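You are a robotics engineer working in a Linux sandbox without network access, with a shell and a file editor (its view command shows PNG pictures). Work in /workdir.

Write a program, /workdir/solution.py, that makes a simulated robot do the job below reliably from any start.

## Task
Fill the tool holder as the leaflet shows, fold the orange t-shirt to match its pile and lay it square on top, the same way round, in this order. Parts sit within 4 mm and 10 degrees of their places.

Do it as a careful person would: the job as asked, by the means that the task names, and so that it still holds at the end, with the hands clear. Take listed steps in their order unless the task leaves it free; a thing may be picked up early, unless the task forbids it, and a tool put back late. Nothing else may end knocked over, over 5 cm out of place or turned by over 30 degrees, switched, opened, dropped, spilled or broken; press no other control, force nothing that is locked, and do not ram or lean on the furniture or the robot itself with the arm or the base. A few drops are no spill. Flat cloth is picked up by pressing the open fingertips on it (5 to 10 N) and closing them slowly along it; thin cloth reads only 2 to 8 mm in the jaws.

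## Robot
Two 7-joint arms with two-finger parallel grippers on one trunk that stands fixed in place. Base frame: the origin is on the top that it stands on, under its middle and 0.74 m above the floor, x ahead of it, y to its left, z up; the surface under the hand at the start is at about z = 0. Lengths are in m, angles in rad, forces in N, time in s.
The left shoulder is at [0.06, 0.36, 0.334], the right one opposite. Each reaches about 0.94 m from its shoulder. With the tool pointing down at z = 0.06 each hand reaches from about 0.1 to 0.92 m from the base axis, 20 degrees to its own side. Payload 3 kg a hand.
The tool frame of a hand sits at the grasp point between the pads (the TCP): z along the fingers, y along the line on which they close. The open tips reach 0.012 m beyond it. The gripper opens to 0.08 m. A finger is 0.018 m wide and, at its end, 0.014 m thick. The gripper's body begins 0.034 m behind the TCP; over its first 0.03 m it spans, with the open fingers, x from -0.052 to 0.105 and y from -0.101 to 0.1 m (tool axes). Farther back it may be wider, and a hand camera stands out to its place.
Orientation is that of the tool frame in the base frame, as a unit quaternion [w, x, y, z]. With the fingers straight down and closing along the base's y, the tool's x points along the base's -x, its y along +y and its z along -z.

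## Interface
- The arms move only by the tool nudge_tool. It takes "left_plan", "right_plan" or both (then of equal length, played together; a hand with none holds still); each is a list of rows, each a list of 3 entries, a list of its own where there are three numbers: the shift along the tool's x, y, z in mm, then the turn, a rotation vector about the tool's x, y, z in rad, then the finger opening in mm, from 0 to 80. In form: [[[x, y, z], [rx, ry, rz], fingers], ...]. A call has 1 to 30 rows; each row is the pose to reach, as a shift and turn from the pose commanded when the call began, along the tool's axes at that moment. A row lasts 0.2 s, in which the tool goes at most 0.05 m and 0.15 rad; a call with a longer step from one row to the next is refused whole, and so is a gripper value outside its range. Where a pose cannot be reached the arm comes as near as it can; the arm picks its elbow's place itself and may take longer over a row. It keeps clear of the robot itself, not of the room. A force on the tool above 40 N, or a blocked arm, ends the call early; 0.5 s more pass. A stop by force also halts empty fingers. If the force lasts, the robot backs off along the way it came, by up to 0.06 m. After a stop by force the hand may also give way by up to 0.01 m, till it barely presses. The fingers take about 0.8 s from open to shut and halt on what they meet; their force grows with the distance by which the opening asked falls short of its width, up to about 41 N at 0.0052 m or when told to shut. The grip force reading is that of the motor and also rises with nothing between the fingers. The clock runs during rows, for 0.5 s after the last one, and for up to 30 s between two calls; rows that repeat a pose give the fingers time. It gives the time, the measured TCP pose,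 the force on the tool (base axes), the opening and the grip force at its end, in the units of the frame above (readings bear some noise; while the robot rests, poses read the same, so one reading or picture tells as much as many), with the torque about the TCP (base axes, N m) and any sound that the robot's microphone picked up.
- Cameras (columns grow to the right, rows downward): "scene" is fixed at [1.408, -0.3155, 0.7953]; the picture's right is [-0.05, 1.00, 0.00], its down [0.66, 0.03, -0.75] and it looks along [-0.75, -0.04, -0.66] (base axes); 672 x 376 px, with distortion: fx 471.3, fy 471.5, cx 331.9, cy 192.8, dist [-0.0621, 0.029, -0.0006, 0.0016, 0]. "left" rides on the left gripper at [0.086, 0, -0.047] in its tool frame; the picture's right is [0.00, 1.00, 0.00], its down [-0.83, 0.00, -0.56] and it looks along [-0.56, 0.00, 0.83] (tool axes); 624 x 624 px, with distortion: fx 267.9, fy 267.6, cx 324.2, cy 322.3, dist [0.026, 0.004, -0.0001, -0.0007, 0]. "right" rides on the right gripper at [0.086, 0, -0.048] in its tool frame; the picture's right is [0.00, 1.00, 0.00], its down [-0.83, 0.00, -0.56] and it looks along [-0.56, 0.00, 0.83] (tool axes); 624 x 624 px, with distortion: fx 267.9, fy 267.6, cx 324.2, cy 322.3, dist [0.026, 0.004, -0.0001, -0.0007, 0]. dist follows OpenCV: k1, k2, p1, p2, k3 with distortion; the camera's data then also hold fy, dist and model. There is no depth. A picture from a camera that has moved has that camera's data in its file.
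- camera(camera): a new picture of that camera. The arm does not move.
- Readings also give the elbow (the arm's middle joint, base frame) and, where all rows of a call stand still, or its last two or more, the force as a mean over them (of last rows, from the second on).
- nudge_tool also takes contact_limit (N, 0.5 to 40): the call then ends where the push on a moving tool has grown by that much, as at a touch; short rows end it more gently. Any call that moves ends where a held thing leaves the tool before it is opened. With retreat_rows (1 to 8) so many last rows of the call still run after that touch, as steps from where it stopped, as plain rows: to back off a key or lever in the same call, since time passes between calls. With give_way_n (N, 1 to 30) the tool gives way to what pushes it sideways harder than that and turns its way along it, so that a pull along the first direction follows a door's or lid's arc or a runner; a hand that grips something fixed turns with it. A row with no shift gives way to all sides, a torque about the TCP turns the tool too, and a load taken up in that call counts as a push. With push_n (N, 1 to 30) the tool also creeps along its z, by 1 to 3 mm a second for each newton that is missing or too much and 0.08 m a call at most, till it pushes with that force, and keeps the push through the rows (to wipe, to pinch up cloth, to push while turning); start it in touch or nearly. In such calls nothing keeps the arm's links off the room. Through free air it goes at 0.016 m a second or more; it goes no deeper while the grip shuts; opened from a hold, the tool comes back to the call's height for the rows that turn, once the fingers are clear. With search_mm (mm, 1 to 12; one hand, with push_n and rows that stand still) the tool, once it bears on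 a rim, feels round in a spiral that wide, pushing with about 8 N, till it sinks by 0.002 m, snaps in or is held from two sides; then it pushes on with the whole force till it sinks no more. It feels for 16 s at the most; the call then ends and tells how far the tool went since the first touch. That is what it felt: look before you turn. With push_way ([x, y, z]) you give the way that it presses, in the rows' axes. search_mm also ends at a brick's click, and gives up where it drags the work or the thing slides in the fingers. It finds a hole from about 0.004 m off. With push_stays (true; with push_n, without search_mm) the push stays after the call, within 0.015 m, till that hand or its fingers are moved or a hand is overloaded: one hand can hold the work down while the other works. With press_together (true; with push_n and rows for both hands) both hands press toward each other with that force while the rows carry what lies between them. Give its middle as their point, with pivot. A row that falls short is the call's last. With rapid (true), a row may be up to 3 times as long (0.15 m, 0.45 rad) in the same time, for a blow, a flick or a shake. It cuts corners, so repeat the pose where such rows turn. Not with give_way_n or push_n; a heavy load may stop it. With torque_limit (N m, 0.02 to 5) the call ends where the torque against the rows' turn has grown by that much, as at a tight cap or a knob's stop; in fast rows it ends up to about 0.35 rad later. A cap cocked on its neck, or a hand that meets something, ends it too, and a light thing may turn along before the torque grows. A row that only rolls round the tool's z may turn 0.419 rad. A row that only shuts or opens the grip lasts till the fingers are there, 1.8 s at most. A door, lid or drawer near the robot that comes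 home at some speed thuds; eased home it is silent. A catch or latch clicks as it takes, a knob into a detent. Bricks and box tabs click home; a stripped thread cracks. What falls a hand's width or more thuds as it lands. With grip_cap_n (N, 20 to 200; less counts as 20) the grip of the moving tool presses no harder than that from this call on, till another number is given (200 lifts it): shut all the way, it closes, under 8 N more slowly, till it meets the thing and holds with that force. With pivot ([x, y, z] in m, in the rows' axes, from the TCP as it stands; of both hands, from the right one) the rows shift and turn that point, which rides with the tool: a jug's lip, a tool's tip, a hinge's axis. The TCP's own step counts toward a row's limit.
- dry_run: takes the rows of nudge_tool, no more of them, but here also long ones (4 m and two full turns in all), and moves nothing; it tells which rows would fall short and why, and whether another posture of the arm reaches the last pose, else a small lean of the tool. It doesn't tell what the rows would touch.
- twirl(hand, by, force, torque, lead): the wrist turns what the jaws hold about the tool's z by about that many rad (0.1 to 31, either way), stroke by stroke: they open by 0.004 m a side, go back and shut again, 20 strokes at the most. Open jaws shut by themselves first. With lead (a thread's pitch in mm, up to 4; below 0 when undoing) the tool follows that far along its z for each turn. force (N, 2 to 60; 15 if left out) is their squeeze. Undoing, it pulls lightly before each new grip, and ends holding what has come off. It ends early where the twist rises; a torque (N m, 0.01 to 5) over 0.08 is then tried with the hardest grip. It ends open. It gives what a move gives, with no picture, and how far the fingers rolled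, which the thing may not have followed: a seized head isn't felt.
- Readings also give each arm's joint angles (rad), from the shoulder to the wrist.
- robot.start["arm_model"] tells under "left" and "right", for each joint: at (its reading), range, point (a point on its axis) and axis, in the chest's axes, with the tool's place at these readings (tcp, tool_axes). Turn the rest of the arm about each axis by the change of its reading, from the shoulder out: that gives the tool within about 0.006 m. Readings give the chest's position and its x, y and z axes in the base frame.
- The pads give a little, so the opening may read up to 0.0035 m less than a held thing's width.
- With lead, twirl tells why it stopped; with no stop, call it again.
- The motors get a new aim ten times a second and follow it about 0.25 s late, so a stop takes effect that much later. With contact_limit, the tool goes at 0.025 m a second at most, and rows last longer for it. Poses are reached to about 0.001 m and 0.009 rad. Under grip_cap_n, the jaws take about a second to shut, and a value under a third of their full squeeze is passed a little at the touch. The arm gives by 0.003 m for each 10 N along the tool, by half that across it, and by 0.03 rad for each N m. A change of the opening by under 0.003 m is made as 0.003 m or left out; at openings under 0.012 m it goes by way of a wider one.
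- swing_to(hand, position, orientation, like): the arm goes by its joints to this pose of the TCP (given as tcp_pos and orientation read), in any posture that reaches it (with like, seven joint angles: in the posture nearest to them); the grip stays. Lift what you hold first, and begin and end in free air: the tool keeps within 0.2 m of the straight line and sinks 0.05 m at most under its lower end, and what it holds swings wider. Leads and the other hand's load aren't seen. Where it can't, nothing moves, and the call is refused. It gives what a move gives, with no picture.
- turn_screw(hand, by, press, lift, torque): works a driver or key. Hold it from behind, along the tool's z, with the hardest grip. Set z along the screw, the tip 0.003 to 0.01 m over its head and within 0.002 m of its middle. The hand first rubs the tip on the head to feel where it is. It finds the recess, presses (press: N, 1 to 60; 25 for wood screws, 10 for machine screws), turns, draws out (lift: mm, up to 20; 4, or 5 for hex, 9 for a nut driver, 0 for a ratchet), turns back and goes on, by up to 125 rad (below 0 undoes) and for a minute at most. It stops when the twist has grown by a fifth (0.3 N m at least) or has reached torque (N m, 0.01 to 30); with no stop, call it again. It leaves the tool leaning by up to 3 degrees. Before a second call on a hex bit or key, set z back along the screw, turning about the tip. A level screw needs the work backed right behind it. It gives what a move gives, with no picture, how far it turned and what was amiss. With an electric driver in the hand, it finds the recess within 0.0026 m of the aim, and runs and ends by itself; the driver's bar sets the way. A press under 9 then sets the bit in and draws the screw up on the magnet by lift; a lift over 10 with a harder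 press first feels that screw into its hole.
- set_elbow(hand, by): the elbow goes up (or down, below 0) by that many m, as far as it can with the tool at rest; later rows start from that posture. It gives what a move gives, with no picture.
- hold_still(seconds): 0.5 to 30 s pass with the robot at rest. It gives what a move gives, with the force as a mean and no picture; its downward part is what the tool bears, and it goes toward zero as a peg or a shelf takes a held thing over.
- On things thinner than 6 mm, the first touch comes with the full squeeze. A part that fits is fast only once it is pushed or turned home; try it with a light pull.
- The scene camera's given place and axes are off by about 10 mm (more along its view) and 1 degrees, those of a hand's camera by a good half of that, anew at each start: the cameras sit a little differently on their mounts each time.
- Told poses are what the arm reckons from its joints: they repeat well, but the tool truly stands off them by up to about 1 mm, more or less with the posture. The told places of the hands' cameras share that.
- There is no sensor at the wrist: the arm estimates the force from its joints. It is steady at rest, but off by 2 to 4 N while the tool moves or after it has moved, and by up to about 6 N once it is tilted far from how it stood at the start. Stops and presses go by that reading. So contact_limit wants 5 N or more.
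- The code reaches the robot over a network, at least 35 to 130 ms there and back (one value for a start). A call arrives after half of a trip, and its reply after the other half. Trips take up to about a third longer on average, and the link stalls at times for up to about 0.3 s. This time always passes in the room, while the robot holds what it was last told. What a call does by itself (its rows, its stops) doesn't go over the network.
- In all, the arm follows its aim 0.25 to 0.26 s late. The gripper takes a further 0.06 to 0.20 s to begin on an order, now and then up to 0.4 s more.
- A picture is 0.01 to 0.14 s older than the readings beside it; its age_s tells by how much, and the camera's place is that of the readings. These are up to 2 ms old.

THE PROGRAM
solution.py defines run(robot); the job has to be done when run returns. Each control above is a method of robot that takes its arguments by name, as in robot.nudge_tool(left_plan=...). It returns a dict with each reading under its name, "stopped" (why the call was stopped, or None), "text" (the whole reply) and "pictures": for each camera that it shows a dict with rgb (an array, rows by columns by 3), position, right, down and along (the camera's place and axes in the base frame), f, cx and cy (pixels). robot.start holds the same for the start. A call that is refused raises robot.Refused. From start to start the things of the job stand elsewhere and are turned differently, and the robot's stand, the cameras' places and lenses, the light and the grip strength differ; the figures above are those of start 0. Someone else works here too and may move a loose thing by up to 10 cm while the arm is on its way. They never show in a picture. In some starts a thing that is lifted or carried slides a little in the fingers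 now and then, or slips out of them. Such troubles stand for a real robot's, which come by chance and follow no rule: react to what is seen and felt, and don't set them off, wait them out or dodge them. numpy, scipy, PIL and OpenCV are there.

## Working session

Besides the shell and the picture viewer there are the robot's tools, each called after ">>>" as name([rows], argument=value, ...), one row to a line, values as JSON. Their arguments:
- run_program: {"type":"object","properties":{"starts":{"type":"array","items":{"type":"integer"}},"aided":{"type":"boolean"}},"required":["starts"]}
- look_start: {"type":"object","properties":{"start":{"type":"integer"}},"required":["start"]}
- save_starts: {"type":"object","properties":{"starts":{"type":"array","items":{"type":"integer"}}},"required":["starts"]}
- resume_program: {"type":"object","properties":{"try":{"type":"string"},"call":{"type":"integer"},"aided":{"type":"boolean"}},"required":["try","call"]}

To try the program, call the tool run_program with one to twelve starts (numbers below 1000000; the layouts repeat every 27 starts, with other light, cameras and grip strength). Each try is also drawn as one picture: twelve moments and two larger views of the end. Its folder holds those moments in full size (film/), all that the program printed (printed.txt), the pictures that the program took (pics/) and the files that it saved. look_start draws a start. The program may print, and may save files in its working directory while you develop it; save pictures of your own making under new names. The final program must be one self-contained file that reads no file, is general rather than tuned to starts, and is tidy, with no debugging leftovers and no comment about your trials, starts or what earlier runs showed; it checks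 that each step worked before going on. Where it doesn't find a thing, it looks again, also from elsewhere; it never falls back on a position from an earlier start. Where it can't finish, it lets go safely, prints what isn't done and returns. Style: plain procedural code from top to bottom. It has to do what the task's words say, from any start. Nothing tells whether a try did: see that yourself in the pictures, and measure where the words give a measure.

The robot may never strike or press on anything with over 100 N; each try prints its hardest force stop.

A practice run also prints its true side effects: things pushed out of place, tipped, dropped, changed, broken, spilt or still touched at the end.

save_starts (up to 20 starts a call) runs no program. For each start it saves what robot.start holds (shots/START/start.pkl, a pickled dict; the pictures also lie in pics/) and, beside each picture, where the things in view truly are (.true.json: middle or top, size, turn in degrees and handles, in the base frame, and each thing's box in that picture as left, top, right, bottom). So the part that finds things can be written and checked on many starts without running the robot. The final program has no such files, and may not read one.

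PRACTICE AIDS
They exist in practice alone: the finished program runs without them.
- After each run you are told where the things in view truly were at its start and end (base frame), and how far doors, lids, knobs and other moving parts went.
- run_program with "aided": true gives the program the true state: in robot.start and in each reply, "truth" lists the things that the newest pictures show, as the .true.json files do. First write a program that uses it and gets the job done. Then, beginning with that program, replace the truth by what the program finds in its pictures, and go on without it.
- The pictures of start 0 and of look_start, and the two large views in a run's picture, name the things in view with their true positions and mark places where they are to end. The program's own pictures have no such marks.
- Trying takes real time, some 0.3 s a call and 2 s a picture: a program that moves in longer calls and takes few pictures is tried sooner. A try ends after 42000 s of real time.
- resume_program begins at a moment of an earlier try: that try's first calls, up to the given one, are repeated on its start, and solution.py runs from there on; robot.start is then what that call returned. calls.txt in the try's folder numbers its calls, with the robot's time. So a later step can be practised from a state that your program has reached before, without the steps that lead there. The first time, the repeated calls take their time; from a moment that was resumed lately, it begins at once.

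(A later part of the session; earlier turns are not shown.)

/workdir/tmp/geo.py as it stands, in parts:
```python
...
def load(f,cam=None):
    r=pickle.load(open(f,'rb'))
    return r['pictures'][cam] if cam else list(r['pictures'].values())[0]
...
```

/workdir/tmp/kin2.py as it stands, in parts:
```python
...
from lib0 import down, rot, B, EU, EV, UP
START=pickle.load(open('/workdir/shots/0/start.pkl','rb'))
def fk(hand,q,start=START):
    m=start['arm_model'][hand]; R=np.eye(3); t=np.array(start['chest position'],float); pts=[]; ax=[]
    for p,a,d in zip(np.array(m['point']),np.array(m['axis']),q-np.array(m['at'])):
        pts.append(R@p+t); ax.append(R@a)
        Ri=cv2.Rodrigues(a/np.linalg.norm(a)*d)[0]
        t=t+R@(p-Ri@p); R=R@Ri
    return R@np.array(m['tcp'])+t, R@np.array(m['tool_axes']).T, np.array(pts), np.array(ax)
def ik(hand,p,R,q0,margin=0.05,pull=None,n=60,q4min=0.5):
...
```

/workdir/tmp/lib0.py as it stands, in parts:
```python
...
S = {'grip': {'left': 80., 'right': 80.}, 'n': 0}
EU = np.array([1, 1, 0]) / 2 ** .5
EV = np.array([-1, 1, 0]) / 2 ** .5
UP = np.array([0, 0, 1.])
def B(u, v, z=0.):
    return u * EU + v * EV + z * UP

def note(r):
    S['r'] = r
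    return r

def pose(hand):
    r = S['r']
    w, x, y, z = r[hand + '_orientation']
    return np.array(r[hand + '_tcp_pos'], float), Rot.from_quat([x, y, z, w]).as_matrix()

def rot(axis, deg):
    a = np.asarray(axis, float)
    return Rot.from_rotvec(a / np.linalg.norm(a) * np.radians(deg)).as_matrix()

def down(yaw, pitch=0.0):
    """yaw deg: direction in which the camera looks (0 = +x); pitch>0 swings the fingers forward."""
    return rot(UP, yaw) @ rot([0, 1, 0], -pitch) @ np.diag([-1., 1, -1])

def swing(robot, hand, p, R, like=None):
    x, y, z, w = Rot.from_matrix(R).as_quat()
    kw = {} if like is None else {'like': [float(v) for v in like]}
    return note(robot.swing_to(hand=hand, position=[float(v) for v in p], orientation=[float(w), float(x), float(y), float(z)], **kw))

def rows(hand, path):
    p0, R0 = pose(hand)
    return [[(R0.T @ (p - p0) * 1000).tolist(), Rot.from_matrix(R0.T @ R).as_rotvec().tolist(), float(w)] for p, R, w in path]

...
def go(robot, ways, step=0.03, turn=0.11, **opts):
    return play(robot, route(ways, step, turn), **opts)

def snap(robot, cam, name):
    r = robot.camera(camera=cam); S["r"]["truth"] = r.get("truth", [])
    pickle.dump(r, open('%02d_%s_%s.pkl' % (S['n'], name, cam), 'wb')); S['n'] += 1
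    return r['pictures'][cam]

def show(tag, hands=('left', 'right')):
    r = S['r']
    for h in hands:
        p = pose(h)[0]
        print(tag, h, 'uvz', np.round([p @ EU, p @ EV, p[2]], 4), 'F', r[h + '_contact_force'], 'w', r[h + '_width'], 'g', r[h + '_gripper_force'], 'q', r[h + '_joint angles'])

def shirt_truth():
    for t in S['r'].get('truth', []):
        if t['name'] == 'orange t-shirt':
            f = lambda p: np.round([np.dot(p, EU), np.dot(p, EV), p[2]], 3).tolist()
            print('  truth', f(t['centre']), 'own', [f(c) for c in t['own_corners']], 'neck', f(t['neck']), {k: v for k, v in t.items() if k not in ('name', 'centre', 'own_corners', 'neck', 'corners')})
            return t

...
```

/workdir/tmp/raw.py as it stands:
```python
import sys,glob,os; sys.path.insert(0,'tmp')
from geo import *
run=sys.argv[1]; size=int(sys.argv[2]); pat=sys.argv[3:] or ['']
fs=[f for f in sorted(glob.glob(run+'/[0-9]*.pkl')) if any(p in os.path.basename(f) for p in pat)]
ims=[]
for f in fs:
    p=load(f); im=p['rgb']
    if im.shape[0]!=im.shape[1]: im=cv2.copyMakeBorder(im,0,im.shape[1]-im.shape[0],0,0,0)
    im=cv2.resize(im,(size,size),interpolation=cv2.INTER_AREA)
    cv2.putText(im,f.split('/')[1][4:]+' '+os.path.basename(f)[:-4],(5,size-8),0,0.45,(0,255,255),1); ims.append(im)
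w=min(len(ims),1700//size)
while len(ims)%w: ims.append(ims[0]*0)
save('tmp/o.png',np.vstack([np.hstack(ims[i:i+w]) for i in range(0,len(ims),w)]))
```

>>> run_program(starts=[14,15,16,17,18,19,20,21,22,23,24,25], aided=true)

```text
start 14: the program ran to its end; ended at 28 s after 22 calls; force stops 0; side effects: none; picture: runs/017_start14/film.png
truly, at the start (base frame, m): chalk reel middle [0.909, -0.362, 0.016], turned 139.0 degrees; pocket tape middle [0.816, -0.406, 0.015], turned 141.0 degrees; plumb bob middle [0.754, -0.33, 0.013], turned 120.0 degrees; white crayon middle [0.737, -0.265, 0.009], turned 141.0 degrees; black crayon middle [0.706, -0.221, 0.009], turned 146.0 degrees; chalk flask middle [0.847, -0.463, 0.051], turned 137.0 degrees; orange t-shirt middle [0.418, -0.19, 0.002], its own corners (two of the hem, then the upper outer ends) [[0.473, 0.122, 0.002], [0.73, -0.136, 0.003], [0.522, -0.474, 0.003], [0.134, -0.086, 0.003]], the middle of its top edge [0.259, -0.349, 0.002], 100% lying open
truly, at the end (base frame, m): chalk reel middle [0.909, -0.362, 0.016], turned 139.0 degrees; pocket tape middle [0.816, -0.406, 0.015], turned 141.0 degrees; plumb bob middle [0.754, -0.33, 0.013], turned 120.0 degrees; white crayon middle [0.737, -0.265, 0.009], turned 141.0 degrees; black crayon middle [0.706, -0.221, 0.009], turned 146.0 degrees; chalk flask middle [0.847, -0.463, 0.051], turned 137.0 degrees; orange t-shirt middle [0.418, -0.19, 0.002], its own corners (two of the hem, then the upper outer ends) [[0.473, 0.122, 0.002], [0.73, -0.136, 0.003], [0.522, -0.474, 0.003], [0.134, -0.086, 0.003]], the middle of its top edge [0.259, -0.349, 0.002], 100% lying open; folded orange t-shirt middle [0.208, 0.157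, 0.031], turned 152.0 degrees; folded orange t-shirt middle [0.216, 0.151, 0.01], turned 149.0 degrees

start 15: the program ran to its end; ended at 26 s after 22 calls; force stops 0; side effects: none; picture: runs/017_start15/film.png
truly, at the start (base frame, m): chalk reel middle [0.901, -0.333, 0.016], turned 120.0 degrees; pocket tape middle [0.806, -0.365, 0.015], turned 140.0 degrees; plumb bob middle [0.75, -0.328, 0.013], turned 131.0 degrees; white crayon middle [0.727, -0.279, 0.009], turned 128.0 degrees; black crayon middle [0.621, -0.283, 0.009], turned 127.0 degrees; chalk flask middle [0.868, -0.43, 0.051], turned 115.0 degrees; orange t-shirt middle [0.418, -0.19, 0.002], its own corners (two of the hem, then the upper outer ends) [[0.473, 0.122, 0.002], [0.73, -0.136, 0.003], [0.522, -0.474, 0.003], [0.134, -0.086, 0.003]], the middle of its top edge [0.26, -0.349, 0.002], 100% lying open; tool holder leaflet middle [0.541, -0.692, 0.133], turned 139.0 degrees
truly, at the end (base frame, m): chalk reel middle [0.901, -0.333, 0.016], turned 120.0 degrees; pocket tape middle [0.806, -0.365, 0.015], turned 140.0 degrees; plumb bob middle [0.75, -0.328, 0.013], turned 131.0 degrees; white crayon middle [0.727, -0.279, 0.009], turned 128.0 degrees; black crayon middle [0.621, -0.283, 0.009], turned 127.0 degrees; chalk flask middle [0.868, -0.43, 0.051], turned 115.0 degrees; orange t-shirt middle [0.418, -0.19, 0.002], its own corners (two of the hem, then the upper outer ends) [[0.473, 0.122, 0.002], [0.73, -0.136, 0.003], [0.522, -0.474, 0.003], [0.134, -0.086, 0.003]], the middle of its top edge [0.26, -0.349, 0.002], 100% lying open; folded orange t-shirt middle [0.192, 0.143, 0.031], turned 138.0 degrees; folded orange t-shirt middle [0.196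, 0.14, 0.01], turned 136.0 degrees

start 16: the program ran to its end; ended at 29 s after 22 calls; force stops 0; side effects: none; picture: runs/017_start16/film.png
truly, at the start (base frame, m): chalk reel middle [0.907, -0.34, 0.016], turned 130.0 degrees; pocket tape middle [0.83, -0.376, 0.015], turned 130.0 degrees; plumb bob middle [0.762, -0.334, 0.013], turned 133.0 degrees; white crayon middle [0.69, -0.322, 0.009], turned 134.0 degrees; black crayon middle [0.648, -0.254, 0.009], turned 130.0 degrees; chalk flask middle [0.866, -0.433, 0.051], turned 132.0 degrees; orange t-shirt middle [0.418, -0.19, 0.002], its own corners (two of the hem, then the upper outer ends) [[0.473, 0.122, 0.002], [0.73, -0.136, 0.003], [0.522, -0.474, 0.003], [0.134, -0.086, 0.003]], the middle of its top edge [0.26, -0.349, 0.002], 100% lying open; folded orange t-shirt middle [0.187, 0.146, 0.031], turned 154.0 degrees; folded orange t-shirt middle [0.195, 0.141, 0.01], turned 151.0 degrees
truly, at the end (base frame, m): chalk reel middle [0.907, -0.34, 0.016], turned 130.0 degrees; pocket tape middle [0.83, -0.376, 0.015], turned 130.0 degrees; plumb bob middle [0.762, -0.334, 0.013], turned 133.0 degrees; white crayon middle [0.69, -0.322, 0.009], turned 134.0 degrees; black crayon middle [0.648, -0.254, 0.009], turned 130.0 degrees; chalk flask middle [0.866, -0.433, 0.051], turned 132.0 degrees; orange t-shirt middle [0.418, -0.19, 0.002], its own corners (two of the hem, then the upper outer ends) [[0.473, 0.122, 0.002], [0.73, -0.136, 0.003], [0.522, -0.474, 0.003], [0.134, -0.086, 0.003]], the middle of its top edge [0.26, -0.349, 0.002], 100% lying open; folded orange t-shirt middle [0.187, 0.146, 0.031], turned 154.0 degrees; folded orange t-shirt middle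 [0.195, 0.141, 0.01], turned 151.0 degrees

start 17: the program ran to its end; ended at 27 s after 22 calls; force stops 0; side effects: none; picture: runs/017_start17/film.png
truly, at the start (base frame, m): chalk reel middle [0.902, -0.355, 0.016], turned 135.0 degrees; pocket tape middle [0.807, -0.401, 0.015], turned 124.0 degrees; plumb bob middle [0.761, -0.337, 0.013], turned 121.0 degrees; white crayon middle [0.692, -0.195, 0.009], turned 135.0 degrees; black crayon middle [0.705, -0.292, 0.009], turned 111.0 degrees; chalk flask middle [0.869, -0.452, 0.051], turned 156.0 degrees; orange t-shirt middle [0.418, -0.19, 0.002], its own corners (two of the hem, then the upper outer ends) [[0.473, 0.122, 0.002], [0.73, -0.136, 0.003], [0.522, -0.474, 0.003], [0.134, -0.086, 0.003]], the middle of its top edge [0.259, -0.349, 0.002], 100% lying open; tool holder leaflet middle [0.586, -0.729, 0.133], turned 131.0 degrees
truly, at the end (base frame, m): chalk reel middle [0.902, -0.355, 0.016], turned 135.0 degrees; pocket tape middle [0.807, -0.401, 0.015], turned 124.0 degrees; plumb bob middle [0.761, -0.337, 0.013], turned 121.0 degrees; white crayon middle [0.692, -0.195, 0.009], turned 135.0 degrees; black crayon middle [0.705, -0.292, 0.009], turned 111.0 degrees; chalk flask middle [0.869, -0.452, 0.051], turned 156.0 degrees; orange t-shirt middle [0.418, -0.19, 0.002], its own corners (two of the hem, then the upper outer ends) [[0.473, 0.122, 0.002], [0.73, -0.136, 0.003], [0.522, -0.474, 0.003], [0.134, -0.086, 0.003]], the middle of its top edge [0.259, -0.349, 0.002], 100% lying open; folded orange t-shirt middle [0.202, 0.152, 0.031], turned 115.0 degrees; folded orange t-shirt middle [0.207, 0.149, 0.01], turned 113.0 degrees

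start 18: the program ran to its end; ended at 27 s after 22 calls; force stops 0; side effects: none; picture: runs/017_start18/film.png
truly, at the start (base frame, m): chalk reel middle [0.895, -0.321, 0.016], turned 125.0 degrees; pocket tape middle [0.823, -0.41, 0.015], turned 141.0 degrees; plumb bob middle [0.765, -0.347, 0.013], turned 135.0 degrees; white crayon middle [0.736, -0.306, 0.009], turned 141.0 degrees; black crayon middle [0.704, -0.221, 0.009], turned 107.0 degrees; chalk flask middle [0.907, -0.448, 0.051], turned 128.0 degrees; orange t-shirt middle [0.418, -0.19, 0.002], its own corners (two of the hem, then the upper outer ends) [[0.473, 0.122, 0.002], [0.73, -0.136, 0.003], [0.522, -0.474, 0.003], [0.134, -0.086, 0.003]], the middle of its top edge [0.259, -0.349, 0.002], 100% lying open
truly, at the end (base frame, m): chalk reel middle [0.895, -0.321, 0.016], turned 125.0 degrees; pocket tape middle [0.823, -0.41, 0.015], turned 141.0 degrees; plumb bob middle [0.765, -0.347, 0.013], turned 135.0 degrees; white crayon middle [0.736, -0.306, 0.009], turned 141.0 degrees; black crayon middle [0.704, -0.221, 0.009], turned 107.0 degrees; chalk flask middle [0.907, -0.448, 0.051], turned 128.0 degrees; orange t-shirt middle [0.418, -0.19, 0.002], its own corners (two of the hem, then the upper outer ends) [[0.473, 0.122, 0.002], [0.73, -0.136, 0.003], [0.522, -0.474, 0.003], [0.134, -0.086, 0.003]], the middle of its top edge [0.259, -0.349, 0.002], 100% lying open; folded orange t-shirt middle [0.156, 0.168, 0.031], turned 115.0 degrees; folded orange t-shirt middle [0.16, 0.164, 0.01], turned 112.0 degrees

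start 19: the program ran to its end; ended at 28 s after 22 calls; force stops 0; side effects: none; picture: runs/017_start19/film.png
truly, at the start (base frame, m): chalk reel middle [0.862, -0.3, 0.016], turned 143.0 degrees; pocket tape middle [0.819, -0.406, 0.015], turned 143.0 degrees; plumb bob middle [0.756, -0.34, 0.013], turned 140.0 degrees; white crayon middle [0.755, -0.246, 0.009], turned 144.0 degrees; black crayon middle [0.628, -0.303, 0.009], turned 118.0 degrees; chalk flask middle [0.889, -0.442, 0.051], turned 160.0 degrees; orange t-shirt middle [0.418, -0.19, 0.002], its own corners (two of the hem, then the upper outer ends) [[0.473, 0.122, 0.002], [0.73, -0.136, 0.003], [0.522, -0.474, 0.003], [0.134, -0.086, 0.003]], the middle of its top edge [0.26, -0.349, 0.002], 100% lying open; folded orange t-shirt middle [0.209, 0.165, 0.031], turned 141.0 degrees; folded orange t-shirt middle [0.213, 0.16, 0.01], turned 138.0 degrees
truly, at the end (base frame, m): chalk reel middle [0.862, -0.3, 0.016], turned 143.0 degrees; pocket tape middle [0.819, -0.406, 0.015], turned 143.0 degrees; plumb bob middle [0.756, -0.34, 0.013], turned 140.0 degrees; white crayon middle [0.755, -0.246, 0.009], turned 144.0 degrees; black crayon middle [0.628, -0.303, 0.009], turned 118.0 degrees; chalk flask middle [0.889, -0.442, 0.051], turned 160.0 degrees; orange t-shirt middle [0.418, -0.19, 0.002], its own corners (two of the hem, then the upper outer ends) [[0.473, 0.122, 0.002], [0.73, -0.136, 0.003], [0.522, -0.474, 0.003], [0.134, -0.086, 0.003]], the middle of its top edge [0.26, -0.349, 0.002], 100% lying open; folded orange t-shirt middle [0.209, 0.165, 0.031], turned 141.0 degrees; folded orange t-shirt middle [0.213, 0.16, 0.01], turned 138.0 degrees

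start 20: the program ran to its end; ended at 29 s after 22 calls; force stops 0; side effects: none; picture: runs/017_start20/film.png
truly, at the start (base frame, m): chalk reel middle [0.899, -0.338, 0.016], turned 124.0 degrees; pocket tape middle [0.83, -0.418, 0.015], turned 136.0 degrees; plumb bob middle [0.756, -0.33, 0.013], turned 136.0 degrees; white crayon middle [0.718, -0.298, 0.009], turned 142.0 degrees; black crayon middle [0.655, -0.277, 0.009], turned 142.0 degrees; chalk flask middle [0.872, -0.481, 0.051], turned 133.0 degrees; orange t-shirt middle [0.418, -0.19, 0.002], its own corners (two of the hem, then the upper outer ends) [[0.473, 0.122, 0.002], [0.73, -0.136, 0.003], [0.522, -0.474, 0.003], [0.134, -0.086, 0.003]], the middle of its top edge [0.259, -0.349, 0.002], 100% lying open; tool holder leaflet middle [0.537, -0.767, 0.133], turned 140.0 degrees; folded orange t-shirt middle [0.202, 0.133, 0.031], turned 127.0 degrees
truly, at the end (base frame, m): chalk reel middle [0.899, -0.338, 0.016], turned 124.0 degrees; pocket tape middle [0.83, -0.418, 0.015], turned 136.0 degrees; plumb bob middle [0.756, -0.33, 0.013], turned 136.0 degrees; white crayon middle [0.718, -0.298, 0.009], turned 142.0 degrees; black crayon middle [0.655, -0.277, 0.009], turned 142.0 degrees; chalk flask middle [0.872, -0.481, 0.051], turned 133.0 degrees; orange t-shirt middle [0.418, -0.19, 0.002], its own corners (two of the hem, then the upper outer ends) [[0.473, 0.122, 0.002], [0.73, -0.136, 0.003], [0.522, -0.474, 0.003], [0.134, -0.086, 0.003]], the middle of its top edge [0.259, -0.349, 0.002], 100% lying open; folded orange t-shirt middle [0.202, 0.133, 0.031], turned 127.0 degrees; folded orange t-shirt middle [0.202, 0.137, 0.01], turned 125.0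 degrees

start 21: the program ran to its end; ended at 28 s after 22 calls; force stops 0; side effects: none; picture: runs/017_start21/film.png
truly, at the start (base frame, m): chalk reel middle [0.919, -0.338, 0.016], turned 131.0 degrees; pocket tape middle [0.839, -0.404, 0.015], turned 127.0 degrees; plumb bob middle [0.759, -0.335, 0.013], turned 135.0 degrees; white crayon middle [0.688, -0.312, 0.009], turned 132.0 degrees; black crayon middle [0.705, -0.22, 0.009], turned 149.0 degrees; chalk flask middle [0.903, -0.447, 0.051], turned 147.0 degrees; orange t-shirt middle [0.418, -0.19, 0.002], its own corners (two of the hem, then the upper outer ends) [[0.473, 0.122, 0.002], [0.73, -0.136, 0.003], [0.522, -0.474, 0.003], [0.134, -0.086, 0.003]], the middle of its top edge [0.259, -0.349, 0.002], 100% lying open; tool holder leaflet middle [0.619, -0.785, 0.133], turned 140.0 degrees
truly, at the end (base frame, m): chalk reel middle [0.919, -0.338, 0.016], turned 131.0 degrees; pocket tape middle [0.839, -0.404, 0.015], turned 127.0 degrees; plumb bob middle [0.759, -0.335, 0.013], turned 135.0 degrees; white crayon middle [0.688, -0.312, 0.009], turned 132.0 degrees; black crayon middle [0.705, -0.22, 0.009], turned 149.0 degrees; chalk flask middle [0.903, -0.447, 0.051], turned 147.0 degrees; orange t-shirt middle [0.418, -0.19, 0.002], its own corners (two of the hem, then the upper outer ends) [[0.473, 0.122, 0.002], [0.73, -0.136, 0.003], [0.522, -0.474, 0.003], [0.134, -0.086, 0.003]], the middle of its top edge [0.259, -0.349, 0.002], 100% lying open; folded orange t-shirt middle [0.183, 0.129, 0.031], turned 126.0 degrees; folded orange t-shirt middle [0.182, 0.132, 0.01], turned 124.0 degrees

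start 22: the program ran to its end; ended at 25 s after 22 calls; force stops 0; side effects: none; picture: runs/017_start22/film.png
truly, at the start (base frame, m): chalk reel middle [0.919, -0.308, 0.016], turned 129.0 degrees; pocket tape middle [0.848, -0.377, 0.015], turned 134.0 degrees; plumb bob middle [0.801, -0.303, 0.013], turned 134.0 degrees; white crayon middle [0.754, -0.245, 0.009], turned 127.0 degrees; black crayon middle [0.744, -0.176, 0.009], turned 147.0 degrees; chalk flask middle [0.923, -0.422, 0.051], turned 128.0 degrees; orange t-shirt middle [0.453, -0.155, 0.002], its own corners (two of the hem, then the upper outer ends) [[0.508, 0.158, 0.002], [0.766, -0.1, 0.003], [0.558, -0.439, 0.003], [0.169, -0.051, 0.003]], the middle of its top edge [0.295, -0.313, 0.002], 100% lying open; tool holder leaflet middle [0.559, -0.674, 0.133], turned 139.0 degrees
truly, at the end (base frame, m): chalk reel middle [0.919, -0.308, 0.016], turned 129.0 degrees; pocket tape middle [0.848, -0.377, 0.015], turned 134.0 degrees; plumb bob middle [0.801, -0.303, 0.013], turned 134.0 degrees; white crayon middle [0.754, -0.245, 0.009], turned 127.0 degrees; black crayon middle [0.744, -0.176, 0.009], turned 147.0 degrees; chalk flask middle [0.923, -0.422, 0.051], turned 128.0 degrees; orange t-shirt middle [0.453, -0.155, 0.002], its own corners (two of the hem, then the upper outer ends) [[0.508, 0.158, 0.002], [0.766, -0.1, 0.003], [0.558, -0.439, 0.003], [0.169, -0.051, 0.003]], the middle of its top edge [0.295, -0.313, 0.002], 100% lying open; folded orange t-shirt middle [0.16, 0.162, 0.031], turned 141.0 degrees; folded orange t-shirt middle [0.165, 0.156, 0.01], turned 138.0 degrees

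start 23: the program ran to its end; ended at 27 s after 22 calls; force stops 0; side effects: none; picture: runs/017_start23/film.png
truly, at the start (base frame, m): chalk reel middle [0.914, -0.352, 0.016], turned 143.0 degrees; pocket tape middle [0.794, -0.385, 0.015], turned 137.0 degrees; plumb bob middle [0.749, -0.32, 0.013], turned 134.0 degrees; white crayon middle [0.696, -0.306, 0.009], turned 139.0 degrees; black crayon middle [0.703, -0.211, 0.009], turned 132.0 degrees; chalk flask middle [0.85, -0.455, 0.051], turned 147.0 degrees; orange t-shirt middle [0.418, -0.19, 0.002], its own corners (two of the hem, then the upper outer ends) [[0.473, 0.122, 0.002], [0.73, -0.136, 0.003], [0.522, -0.474, 0.003], [0.134, -0.086, 0.003]], the middle of its top edge [0.259, -0.349, 0.002], 100% lying open; tool holder leaflet middle [0.563, -0.742, 0.133], turned 136.0 degrees
truly, at the end (base frame, m): chalk reel middle [0.914, -0.352, 0.016], turned 143.0 degrees; pocket tape middle [0.794, -0.385, 0.015], turned 137.0 degrees; plumb bob middle [0.749, -0.32, 0.013], turned 134.0 degrees; white crayon middle [0.696, -0.306, 0.009], turned 139.0 degrees; black crayon middle [0.703, -0.211, 0.009], turned 132.0 degrees; chalk flask middle [0.85, -0.455, 0.051], turned 147.0 degrees; orange t-shirt middle [0.418, -0.19, 0.002], its own corners (two of the hem, then the upper outer ends) [[0.473, 0.122, 0.002], [0.73, -0.136, 0.003], [0.522, -0.474, 0.003], [0.134, -0.086, 0.003]], the middle of its top edge [0.259, -0.349, 0.002], 100% lying open; folded orange t-shirt middle [0.217, 0.175, 0.031], turned 125.0 degrees; folded orange t-shirt middle [0.216, 0.178, 0.01], turned 122.0 degrees

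start 24: the program ran to its end; ended at 27 s after 22 calls; force stops 0; side effects: none; picture: runs/017_start24/film.png
truly, at the start (base frame, m): chalk reel middle [0.913, -0.364, 0.016], turned 113.0 degrees; pocket tape middle [0.796, -0.387, 0.015], turned 158.0 degrees; plumb bob middle [0.754, -0.317, 0.013], turned 138.0 degrees; white crayon middle [0.721, -0.282, 0.009], turned 139.0 degrees; black crayon middle [0.672, -0.238, 0.009], turned 152.0 degrees; chalk flask middle [0.863, -0.449, 0.051], turned 139.0 degrees; orange t-shirt middle [0.418, -0.19, 0.002], its own corners (two of the hem, then the upper outer ends) [[0.473, 0.122, 0.002], [0.73, -0.136, 0.003], [0.522, -0.474, 0.003], [0.134, -0.086, 0.003]], the middle of its top edge [0.259, -0.349, 0.002], 100% lying open; tool holder leaflet middle [0.625, -0.748, 0.133], turned 134.0 degrees
truly, at the end (base frame, m): chalk reel middle [0.913, -0.364, 0.016], turned 113.0 degrees; pocket tape middle [0.796, -0.387, 0.015], turned 158.0 degrees; plumb bob middle [0.754, -0.317, 0.013], turned 138.0 degrees; white crayon middle [0.721, -0.282, 0.009], turned 139.0 degrees; black crayon middle [0.672, -0.238, 0.009], turned 152.0 degrees; chalk flask middle [0.863, -0.449, 0.051], turned 139.0 degrees; orange t-shirt middle [0.418, -0.19, 0.002], its own corners (two of the hem, then the upper outer ends) [[0.473, 0.122, 0.002], [0.73, -0.136, 0.003], [0.522, -0.474, 0.003], [0.134, -0.086, 0.003]], the middle of its top edge [0.259, -0.349, 0.002], 100% lying open; folded orange t-shirt middle [0.186, 0.161, 0.031], turned 137.0 degrees; folded orange t-shirt middle [0.191, 0.161, 0.01], turned 134.0 degrees

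start 25: the program ran to its end; ended at 28 s after 22 calls; force stops 0; side effects: none; picture: runs/017_start25/film.png
truly, at the start (base frame, m): chalk reel middle [0.89, -0.322, 0.016], turned 139.0 degrees; pocket tape middle [0.845, -0.394, 0.015], turned 141.0 degrees; plumb bob middle [0.76, -0.322, 0.013], turned 130.0 degrees; white crayon middle [0.699, -0.308, 0.009], turned 131.0 degrees; black crayon middle [0.683, -0.24, 0.009], turned 119.0 degrees; chalk flask middle [0.887, -0.47, 0.051], turned 158.0 degrees; orange t-shirt middle [0.418, -0.19, 0.002], its own corners (two of the hem, then the upper outer ends) [[0.473, 0.122, 0.002], [0.73, -0.136, 0.003], [0.522, -0.474, 0.003], [0.134, -0.086, 0.003]], the middle of its top edge [0.259, -0.349, 0.002], 100% lying open; folded orange t-shirt middle [0.267, 0.147, 0.031], turned 137.0 degrees; folded orange t-shirt middle [0.272, 0.145, 0.01], turned 135.0 degrees; tool holder leaflet middle [0.596, -0.78, 0.133], turned 141.0 degrees
truly, at the end (base frame, m): chalk reel middle [0.89, -0.322, 0.016], turned 139.0 degrees; pocket tape middle [0.845, -0.394, 0.015], turned 141.0 degrees; plumb bob middle [0.76, -0.322, 0.013], turned 130.0 degrees; white crayon middle [0.699, -0.308, 0.009], turned 131.0 degrees; black crayon middle [0.683, -0.24, 0.009], turned 119.0 degrees; chalk flask middle [0.887, -0.47, 0.051], turned 158.0 degrees; orange t-shirt middle [0.418, -0.19, 0.002], its own corners (two of the hem, then the upper outer ends) [[0.473, 0.122, 0.002], [0.73, -0.136, 0.003], [0.522, -0.474, 0.003], [0.134, -0.086, 0.003]], the middle of its top edge [0.259, -0.349, 0.002], 100% lying open; folded orange t-shirt middle [0.267, 0.147, 0.031], turned 137.0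 degrees; folded orange t-shirt middle [0.272, 0.145, 0.01], turned 135.0 degrees
```

```bash
cd /workdir; cat >> tmp/lib0.py <<'E'

def dry(robot, paths):
    r = robot.dry_run(**{h + '_plan': rows(h, p) for h, p in paths.items()})
    return {k: v for k, v in r.items() if 'short' in k}, r['text']
E
cat tmp/lib0.py > solution.py; cat >> solution.py <<'E'

def run(robot):
    note(robot.start)
    S['grip'] = {'left': 0, 'right': 0}
    swing(robot, 'left', B(0.11, -0.275, 0.2), down(-45), [1.2, 0.2, 0, 2.2, 0, 0.7, 0.3])
    swing(robot, 'right', B(0.11, -0.435, 0.2), down(135), [0.3, -0.3, 0, 2.5, 0, 0.8, -2.0])
    go(robot, {'left': [(B(0.11, -0.275, 0.3),)], 'right': [(B(0.11, -0.435, 0.3),)]})
    show('pre')
    print(dry(robot, {'left': [(B(0.0, -0.275 + 0.03 * i, 0.3), down(-45), 0) for i in range(10)]})[1][:600])
    R0 = {'left': down(-45), 'right': down(135)}
    for roll, lean in ((0, 0), (30, 0), (30, 15), (30, 30), (45, 20), (15, 30)):
        for vl in (-0.09, -0.06, -0.03, 0.0, 0.03):
            paths = {}
            for h, v in (('left', vl), ('right', vl - 0.16)):
                R = rot(EV, roll) @ rot(EU, lean) @ R0[h]
                p0 = pose(h)[0]
                paths[h] = [(p0 + t * (B(0.14, v, 0.3) - p0), rot(EV, roll * t) @ rot(EU, lean * t) @ R0[h], 0) for t in np.linspace(0, 1, 9)[1:]]
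                paths[h] += [(B(0.14 + 0.23 * t, v, 0.3 - 0.24 * t), R, 0) for t in np.linspace(0, 1, 11)[1:]]
            k, text = dry(robot, paths)
            print(roll, lean, vl, {a[:5]: str(b)[:150] for a, b in k.items()})
    print(np.round([R[:, 2] @ EU, R[:, 2] @ EV], 2))
    go(robot, {'left': [(B(0.3, -0.2, 0.4), down(-45) @ rot([1, 0, 0], 0)), (B(0.3, -0.2, 0.4), down(-100))]}, step=0.045)
    snap(robot, 'scene', 'post')
E
```

```text
(no output)
```

>>> run_program(starts=[2], aided=true)

```text
start 2: the program crashed; ended at 2 s after 2 calls; force stops 0; side effects: none; picture: runs/018_start2/film.png
truly, at the start (base frame, m): chalk reel middle [0.88, -0.347, 0.016], turned 143.0 degrees; pocket tape middle [0.802, -0.402, 0.015], turned 140.0 degrees; plumb bob middle [0.751, -0.324, 0.013], turned 132.0 degrees; white crayon middle [0.741, -0.263, 0.009], turned 135.0 degrees; black crayon middle [0.661, -0.269, 0.009], turned 133.0 degrees; chalk flask middle [0.9, -0.477, 0.051], turned 157.0 degrees; orange t-shirt middle [0.418, -0.19, 0.002], its own corners (two of the hem, then the upper outer ends) [[0.473, 0.122, 0.002], [0.73, -0.136, 0.003], [0.522, -0.474, 0.003], [0.134, -0.086, 0.003]], the middle of its top edge [0.259, -0.349, 0.002], 100% lying open; tool holder leaflet middle [0.52, -0.769, 0.133], turned 137.0 degrees
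truly, at the end (base frame, m): chalk reel middle [0.88, -0.347, 0.016], turned 143.0 degrees; pocket tape middle [0.802, -0.402, 0.015], turned 140.0 degrees; plumb bob middle [0.751, -0.324, 0.013], turned 132.0 degrees; white crayon middle [0.741, -0.263, 0.009], turned 135.0 degrees; black crayon middle [0.661, -0.269, 0.009], turned 133.0 degrees; chalk flask middle [0.9, -0.477, 0.051], turned 157.0 degrees; orange t-shirt middle [0.418, -0.19, 0.002], its own corners (two of the hem, then the upper outer ends) [[0.473, 0.122, 0.002], [0.73, -0.136, 0.003], [0.522, -0.474, 0.003], [0.134, -0.086, 0.003]], the middle of its top edge [0.259, -0.349, 0.002], 100% lying open; folded orange t-shirt middle [0.165, 0.164, 0.031], turned 130.0 degrees; folded orange t-shirt middle [0.166, 0.167, 0.01], turned 127.0 degrees; tool holder leaflet middle [0.52, -0.769, 0.133], turned 137.0 degrees
Traceback (most recent call last):
  File "solution.py", line 127, in run
    swing(robot, 'right', B(0.11, -0.435, 0.2), down(135), [0.3, -0.3, 0, 2.5, 0, 0.8, -2.0])
    ~~~~~^^^^^^^^^^^^^^^^^^^^^^^^^^^^^^^^^^^^^^^^^^^^^^^^^^^^^^^^^^^^^^^^^^^^^^^^^^^^^^^^^^^^
  File "solution.py", line 32, in swing
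    return note(robot.swing_to(hand=hand, position=[float(v) for v in p], orientation=[float(w), float(x), float(y), float(z)], **kw))
                ~~~~~~~~~~~~~~^^^^^^^^^^^^^^^^^^^^^^^^^^^^^^^^^^^^^^^^^^^^^^^^^^^^^^^^^^^^^^^^^^^^^^^^^^^^^^^^^^^^^^^^^^^^^^^^^^^^^^^
Refused: it found no way there; nothing moved
```

```bash
cd /workdir; python3 - <<'E'
s=open('solution.py').read()
a=s.index("    swing(robot, 'left', B(0.11"); b=s.index("    show('pre')")
s=s[:a]+"""    swing(robot, 'left', B(0.3, -0.2, 0.3), down(-45), [0.8, 0.2, 0, 2.2, 0, 0.7, 0.0])
    go(robot, {'right': [(B(0.15, -0.55, 0.3), down(70)), (B(0.11, -0.435, 0.3), down(135))]}, step=0.045, turn=0.14)
    go(robot, {'left': [(B(0.11, -0.275, 0.3),)]})
"""+s[b:]
open('solution.py','w').write(s)
E
```

```text
(no output)
```

>>> run_program(starts=[2], aided=true)

```text
start 2: the program ran to its end; ended at 15 s after 36 calls; force stops 0; side effects: none; picture: runs/019_start2/film.png
truly, at the start (base frame, m): chalk reel middle [0.88, -0.347, 0.016], turned 143.0 degrees; pocket tape middle [0.802, -0.402, 0.015], turned 140.0 degrees; plumb bob middle [0.751, -0.324, 0.013], turned 132.0 degrees; white crayon middle [0.741, -0.263, 0.009], turned 135.0 degrees; black crayon middle [0.661, -0.269, 0.009], turned 133.0 degrees; chalk flask middle [0.9, -0.477, 0.051], turned 157.0 degrees; orange t-shirt middle [0.418, -0.19, 0.002], its own corners (two of the hem, then the upper outer ends) [[0.473, 0.122, 0.002], [0.73, -0.136, 0.003], [0.522, -0.474, 0.003], [0.134, -0.086, 0.003]], the middle of its top edge [0.259, -0.349, 0.002], 100% lying open; tool holder leaflet middle [0.52, -0.769, 0.133], turned 137.0 degrees
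truly, at the end (base frame, m): chalk reel middle [0.88, -0.347, 0.016], turned 143.0 degrees; pocket tape middle [0.802, -0.402, 0.015], turned 140.0 degrees; plumb bob middle [0.751, -0.324, 0.013], turned 132.0 degrees; white crayon middle [0.741, -0.263, 0.009], turned 135.0 degrees; black crayon middle [0.661, -0.269, 0.009], turned 133.0 degrees; chalk flask middle [0.9, -0.477, 0.051], turned 157.0 degrees; orange t-shirt middle [0.418, -0.19, 0.002], its own corners (two of the hem, then the upper outer ends) [[0.473, 0.122, 0.002], [0.73, -0.136, 0.003], [0.522, -0.474, 0.003], [0.134, -0.086, 0.003]], the middle of its top edge [0.259, -0.349, 0.002], 100% lying open; folded orange t-shirt middle [0.165, 0.164, 0.031], turned 130.0 degrees; folded orange t-shirt middle [0.166, 0.167, 0.01], turned 127.0 degrees
ure of the arm reaches the las'}
30 0 0.0 {'left ': "row 9, 10, 11, 12, 13, 14, 15, 16, 17, 18 (row 9: the arm would meet the robot's body; short by 0.008 m and 0.0 rad; another posture of the arm reache"}
30 0 0.03 {'left ': 'row 8, 9, 10, 11, 12, 13, 14, 15, 16, 17, 18 (row 8: joint 4 at its end (1 is at the shoulder); short by 0.011 m and 0.017 rad; another posture of the'}
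30 15 -0.09 {}
30 15 -0.06 {}
30 15 -0.03 {}
30 15 0.0 {'left ': "row 14, 15 (row 14: the arm would meet the robot's body; short by 0.021 m and 0.0 rad; another posture of the arm reaches the last pose)"}
30 15 0.03 {'left ': "row 11, 12, 13, 14, 15, 16, 17, 18 (row 11: the arm would meet the robot's body; short by 0.036 m and 0.0 rad; another posture of the arm reaches the ", 'right': 'row 14 (row 14: the arm would meet the other arm; short by 0.012 m and 0.0 rad; another posture of the arm reaches the last pose)'}
30 30 -0.09 {'right': 'row 18 (row 18: joint 1, 2 at its end (1 is at the shoulder); short by 0.012 m and 0.0 rad; another posture of the arm reaches the last pose)'}
30 30 -0.06 {'right': 'row 18 (row 18: joint 1, 2 at its end (1 is at the shoulder); short by 0.028 m and 0.0 rad; another posture of the arm reaches the last pose)'}
30 30 -0.03 {}
30 30 0.0 {}
30 30 0.03 {}
45 20 -0.09 {}
45 20 -0.06 {}
45 20 -0.03 {}
45 20 0.0 {}
45 20 0.03 {'left ': 'row 12, 13, 14, 15, 16, 17 (row 12: the arm would meet the other arm; short by 0.018 m and 0.0 rad; another posture of the arm reaches the last pose)', 'right': 'row 18 (row 18: the arm would meet the other arm; short by 0.024 m and 0.0 rad; no clear posture reaches the last pose from here; it does with the too'}
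15 30 -0.09 {'left ': 'row 2 (row 2: the arm would meet the other arm; short by 0.012 m and 0.035 rad; another posture of the arm reaches the last pose)'}
15 30 -0.06 {'left ': 'row 2 (row 2: the arm would meet the other arm; short by 0.01 m and 0.035 rad; another posture of the arm reaches the last pose)'}
15 30 -0.03 {'left ': 'row 3 (row 3: the arm would meet the other arm; short by 0.021 m and 0.052 rad; another posture of the arm reaches the last pose)'}
15 30 0.0 {'right': 'row 18 (row 18: joint 1, 2 at its end (1 is at the shoulder); short by 0.016 m and 0.0 rad; no clear posture reaches the last pose from here; it does '}
15 30 0.03 {'right': 'row 17, 18 (row 17: joint 1, 2 at its end (1 is at the shoulder); short by 0.012 m and 0.0 rad; no clear posture reaches the last pose from here; it d'}
[-0.22  0.5 ]
```

```bash
cd /workdir; head -22 runs/019_start2/printed.txt | cut -c1-420; python3 tmp/raw.py runs/019_start2 672
```

```text
  short left 0.0314 0.007 ['left hand out of reach, approached as far as the arm can: row 7 (row 7: the arm would meet the other arm; short by 0.032 m and 0.0 rad)'] [0.867, -0.108, 0.236, 2.276, 0.028, 0.967, 0.295]
pre left uvz [ 0.1391 -0.2633  0.3008] F [-1.0, 0.6, -1.5] w 0.0 g 16.3 q [0.867, -0.108, 0.236, 2.276, 0.028, 0.967, 0.295]
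pre right uvz [ 0.11   -0.4357  0.2999] F [-0.2, -0.6, 1.0] w 0.0 g 17.1 q [0.358, -0.583, 0.023, 2.717, 0.01, 1.009, -1.988]
left hand would fall short: row 1, 2, 3, 4, 7 (row 1: the arm would meet the other arm; short by 0.14 m and 0.0 rad; another posture of the arm reaches the last pose)
0 0 -0.09 {}
0 0 -0.06 {'left ': 'row 17 (row 17: the arm would meet the other arm; short by 0.018 m and 0.0 rad; another posture of the arm reaches the last pose)'}
0 0 -0.03 {'left ': 'row 13, 14, 15, 16, 17, 18 (row 13: joint 2, 4 at its end (1 is at the shoulder); short by 0.009 m and 0.0 rad; another posture of the arm reaches the'}
0 0 0.0 {'left ': 'row 12, 13, 14, 15, 16, 17, 18 (row 12: joint 2, 4 at its end (1 is at the shoulder); short by 0.033 m and 0.0 rad; another posture of the arm reaches'}
0 0 0.03 {'left ': "row 10, 11, 12, 13, 14, 15, 16, 17, 18 (row 10: the arm would meet the robot's body; short by 0.011 m and 0.0 rad; no clear posture reaches the last p"}
30 0 -0.09 {}
30 0 -0.06 {'left ': 'row 14, 15, 16, 17, 18 (row 14: the arm would meet the other arm; short by 0.017 m and 0.0 rad; another posture of the arm reaches the last pose)'}
30 0 -0.03 {'left ': 'row 11, 12, 13, 14, 15, 16, 17, 18 (row 11: the arm would meet the other arm; short by 0.004 m and 0.0 rad; another posture of the arm reaches the las'}
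30 0 0.0 {'left ': "row 9, 10, 11, 12, 13, 14, 15, 16, 17, 18 (row 9: the arm would meet the robot's body; short by 0.008 m and 0.0 rad; another posture of the arm reache"}
30 0 0.03 {'left ': 'row 8, 9, 10, 11, 12, 13, 14, 15, 16, 17, 18 (row 8: joint 4 at its end (1 is at the shoulder); short by 0.011 m and 0.017 rad; another posture of the'}
30 15 -0.09 {}
30 15 -0.06 {}
30 15 -0.03 {}
30 15 0.0 {'left ': "row 14, 15 (row 14: the arm would meet the robot's body; short by 0.021 m and 0.0 rad; another posture of the arm reaches the last pose)"}
30 15 0.03 {'left ': "row 11, 12, 13, 14, 15, 16, 17, 18 (row 11: the arm would meet the robot's body; short by 0.036 m and 0.0 rad; another posture of the arm reaches the ", 'right': 'row 14 (row 14: the arm would meet the other arm; short by 0.012 m and 0.0 rad; another posture of the arm reaches the last pose)'}
30 30 -0.09 {'right': 'row 18 (row 18: joint 1, 2 at its end (1 is at the shoulder); short by 0.012 m and 0.0 rad; another posture of the arm reaches the last pose)'}
30 30 -0.06 {'right': 'row 18 (row 18: joint 1, 2 at its end (1 is at the shoulder); short by 0.028 m and 0.0 rad; another posture of the arm reaches the last pose)'}
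30 30 -0.03 {}
```

View /workdir/tmp/o.png

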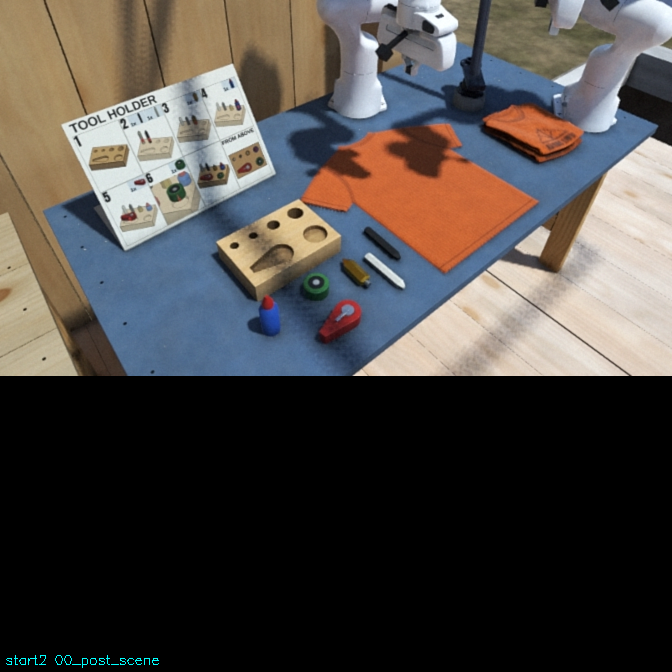

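```bash
cd /workdir; sed -n '/^def run/,$p' runs/014_start2/solution.py; tail -22 runs/014_start2/calls.txt | cut -c1-150; tail -12 runs/014_start2/printed.txt | cut -c1-400
```

```text
def run(robot):
    note(robot.start)
    S['grip'] = {'left': 40, 'right': 40}
    vc = -0.349; h = 'right'
    go(robot, {'left': [(B(0.42, -0.12, 0.25), down(-70, 0), 80)]}, step=0.045, turn=0.14)
    swing(robot, 'right', B(0.16, vc, 0.12), down(45), [0.6, 0.4, 0, 2.3, 0, 0.5, 0])
    c = B(0.15, vc)
    go(robot, {h: [(c + UP * 0.1, None, 80), (c + UP * 0.045,)]})
    go(robot, {h: [(c + UP * 0.012,)]}, step=0.004, contact_limit=6)
    show('touch', [h])
    z = pose(h)[0][2] - 0.001
    for yaw in (135, 225):
        go(robot, {h: [(c + B(0.03, 0) * (yaw - 45) / 90 + UP * z, down(yaw))]}, turn=0.12)
        show('turned', [h]); snap(robot, 'left', 'top'); snap(robot, 'scene', 'turn'); shirt_truth()
    go(robot, {h: [(c + B(0.06, 0) + UP * 0.1,), (B(0.15, -0.55, 0.25), down(135))]}, step=0.045, turn=0.14)
    go(robot, {'left': [(B(0.22, -0.3, 0.25), down(-45, -20))]}, step=0.045, turn=0.14)
    snap(robot, 'left', 'top'); snap(robot, 'scene', 'done'); shirt_truth()
36 81.9 s camera
37 83.9 s nudge_tool
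38 84.0 s camera
39 87.0 s nudge_tool
40 91.1 s nudge_tool
41 91.2 s camera
42 91.3 s camera
43 91.4 s camera
44 93.2 s nudge_tool
45 95.6 s swing_to
46 96.8 s nudge_tool
47 99.0 s nudge_tool
48 102.3 s nudge_tool
49 102.4 s camera
50 102.5 s camera
51 106.0 s nudge_tool
52 106.0 s camera
53 106.2 s camera
54 109.6 s nudge_tool
55 112.1 s nudge_tool
56 112.2 s camera
57 112.3 s camera
  stopped: stopped in row 8 (right hand): the force on the tool changed by as much as was asked; the commanded pose now lies on the row's line, as far along as the tool got
touch right uvz [ 0.151  -0.3492  0.0246] F [-0.5, -1.1, 3.9] w 0.0801 g 0.0 q [0.524, 0.311, 0.054, 2.772, -0.258, 0.059, 0.045]
turned right uvz [ 0.1788 -0.349   0.0242] F [-0.9, -1.5, 4.8] w 0.0797 g 0.2 q [0.169, 0.382, 0.325, 2.644, -0.749, 0.18, -1.138]
  truth [0.173, -0.349, 0.01] own [[0.127, -0.482, 0.002], [0.204, -0.482, 0.003], [0.102, -0.369, 0.01], [0.221, -0.364, 0.005]] neck [0.165, -0.462, 0.002] {'top_z': 0.036, 'lies_open': 0.26}
turned right uvz [ 0.2109 -0.3487  0.0235] F [-0.1, -0.6, 6.4] w 0.0797 g 0.1 q [-0.161, 0.524, 0.639, 2.512, -1.005, 0.356, -2.541]
  truth [0.211, -0.355, 0.01] own [[0.342, -0.403, 0.002], [0.343, -0.326, 0.003], [0.23, -0.426, 0.01], [0.226, -0.307, 0.005]] neck [0.322, -0.365, 0.002] {'top_z': 0.036, 'lies_open': 0.26}
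  short left 0.0197 0.039 ['left hand out of reach, approached as far as the arm can: row 6 (row 6: the arm would meet the other arm; short by 0.018 m and 0.035 rad)'] [0.716, 0.145, 0.188, 2.059, 0.009, 1.262, 0.086]
  truth [0.211, -0.355, 0.011] own [[0.342, -0.403, 0.002], [0.343, -0.326, 0.003], [0.229, -0.427, 0.01], [0.227, -0.306, 0.013]] neck [0.322, -0.365, 0.002] {'top_z': 0.035, 'lies_open': 0.26}
```

```bash
cd /workdir; python3 - <<'E'
import pickle
s=pickle.load(open('shots/0/start.pkl','rb'))
m={h:{k:s['arm_model'][h][k] for k in ('at','range','point','axis','tcp','tool_axes')} for h in ('left','right')}
open('tmp/lib0.py','a').write('\nARM = '+repr(m)+'''
CHEST = np.array([0, 0, 0.334])

def fk(hand, q):
    m = ARM[hand]; R = np.eye(3); t = CHEST; pts = []; ax = []
    for p, a, d in zip(np.array(m['point']), np.array(m['axis']), q - np.array(m['at'])):
        pts.append(R @ p + t); ax.append(R @ a)
        Ri = cv2.Rodrigues(a / np.linalg.norm(a) * d)[0]
        t = t + R @ (p - Ri @ p); R = R @ Ri
    return R @ np.array(m['tcp']) + t, R @ np.array(m['tool_axes']).T, np.array(pts), np.array(ax)

def ik(hand, p, R, q0, margin=0.05, n=80):
    lo, hi = np.array(ARM[hand]['range']).T + [[margin], [-margin]]
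    lo[3], hi[3] = 0.5, 2.85
    q = np.clip(np.array(q0, float), lo, hi)
    for k in range(n):
        P, Q, pts, ax = fk(hand, q)
        e = np.r_[p - P, 0.3 * cv2.Rodrigues(R @ Q.T)[0].ravel()]
        if np.linalg.norm(e) < 2e-4: break
        J = np.vstack([np.cross(ax, P - pts).T, 0.3 * ax.T])
        free = np.array([1, 1, 0.3, 1, 1, 1, 1.])
        for _ in range(3):
            Jf = J * free
            dq = free * (Jf.T @ np.linalg.solve(Jf @ Jf.T + 1e-4 * np.eye(6), e))
            bad = ((q <= lo) & (dq < 0)) | ((q >= hi) & (dq > 0))
            if not bad.any(): break
            free[bad] = 0
        q = np.clip(q + dq * min(1, 0.4 / np.abs(dq).max()), lo, hi)
    return q, np.linalg.norm(e)

def posture(hand, p, R):
    side = ARM[hand]['axis'][0][2]
    d = p - 0.21 * R[:, 2] - ARM[hand]['point'][0]
    bearing = np.arctan2(d[1], d[0])
    tries = [ik(hand, p, R, [side * bearing, 0.3, 0, 2.0, 0, 0.9, q7]) for q7 in (-0.8, -2.8, 1.2)]
    return min(tries, key=lambda t: max(t[1], 1e-3) + 1e-4 * (abs(t[0][2]) + abs(t[0][4])))

def aim(robot, hand, p, R):
    q, e = posture(hand, p, R)
    if e > 0.002: print('  aim error', hand, e)
    return swing(robot, hand, p, R, q)
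''')
E
cat tmp/lib0.py > solution.py; cat >> solution.py <<'E'

def run(robot):
    note(robot.nudge_tool(right_plan=[[[0, 0, 0], [0, 0, 0], 80]]))
    h = 'right'
    go(robot, {'left': [(B(0.42, -0.12, 0.25), down(-70, 0), 80)]}, step=0.045, turn=0.14)
    aim(robot, h, B(0.23, -0.355, 0.12), down(45))
    c = B(0.23, -0.355)
    go(robot, {h: [(c + UP * 0.045, None, 80)]})
    go(robot, {h: [(c + UP * 0.012,)]}, step=0.004, contact_limit=6)
    z = pose(h)[0][2] - 0.001
    go(robot, {h: [(c + B(0.10, 0.05, z),), (c + B(0.10, 0.05, 0.12),)]}, step=0.025)
    snap(robot, 'left', 'top'); shirt_truth()
    R = {'left': rot(EU, 22) @ down(-45), 'right': rot(EU, 22) @ down(135)}
    aim(robot, 'right', B(0.2, -0.45, 0.12), R['right'])
    aim(robot, 'left', B(0.2, -0.2, 0.12), R['left'])
    snap(robot, 'left', 'top'); snap(robot, 'right', 'top'); show('ready')
E
```

```text
(no output)
```

>>> resume_program(try="runs/014_start2", call=57, aided=true)

```text
start 2: the program ran to its end; ended at 132 s after 11 calls; force stops 0; side effects: none; picture: runs/020_start2/film.png
truly, at the start (base frame, m): chalk reel middle [0.88, -0.347, 0.016], turned 143.0 degrees; pocket tape middle [0.802, -0.402, 0.015], turned 140.0 degrees; plumb bob middle [0.751, -0.324, 0.013], turned 132.0 degrees; white crayon middle [0.741, -0.263, 0.009], turned 135.0 degrees; black crayon middle [0.661, -0.269, 0.009], turned 133.0 degrees; chalk flask middle [0.9, -0.477, 0.051], turned 157.0 degrees; orange t-shirt middle [0.418, -0.19, 0.002], its own corners (two of the hem, then the upper outer ends) [[0.473, 0.122, 0.002], [0.73, -0.136, 0.003], [0.522, -0.474, 0.003], [0.134, -0.086, 0.003]], the middle of its top edge [0.259, -0.349, 0.002], 100% lying open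; tool holder leaflet middle [0.52, -0.769, 0.133], turned 137.0 degrees
truly, at the end (base frame, m): chalk reel middle [0.88, -0.347, 0.016], turned 143.0 degrees; pocket tape middle [0.802, -0.402, 0.015], turned 140.0 degrees; plumb bob middle [0.751, -0.324, 0.013], turned 132.0 degrees; white crayon middle [0.741, -0.263, 0.009], turned 135.0 degrees; black crayon middle [0.661, -0.269, 0.009], turned 133.0 degrees; chalk flask middle [0.9, -0.477, 0.051], turned 157.0 degrees; orange t-shirt middle [0.434, -0.001, 0.011], its own corners (two of the hem, then the upper outer ends) [[0.562, 0.059, 0.002], [0.507, 0.114, 0.003], [0.499, -0.038, 0.01], [0.411, 0.045, 0.012]], the middle of its top edge [0.521, 0.072, 0.002], 26% lying open; folded orange t-shirt middle [0.165, 0.164, 0.031], turned 130.0 degrees; folded orange t-shirt middle [0.166, 0.167, 0.01], turned 127.0 degrees
  stopped: stopped in row 8 (right hand): the force on the tool changed by as much as was asked; the commanded pose now lies on the row's line, as far along as the tool got
  truth [0.306, -0.308, 0.011] own [[0.439, -0.356, 0.002], [0.439, -0.278, 0.003], [0.326, -0.38, 0.01], [0.322, -0.259, 0.012]] neck [0.419, -0.317, 0.002] {'top_z': 0.035, 'lies_open': 0.26}
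ready left uvz [ 0.2002 -0.1996  0.1195] F [-1.4, 0.0, 0.2] w 0.0796 g 0.0 q [0.89, 0.204, 0.099, 2.382, 0.068, 0.934, 0.154]
ready right uvz [ 0.2002 -0.4506  0.1197] F [0.0, 0.7, -0.3] w 0.0801 g 0.0 q [0.262, 0.169, 0.079, 2.464, 0.503, 0.749, -2.428]
```

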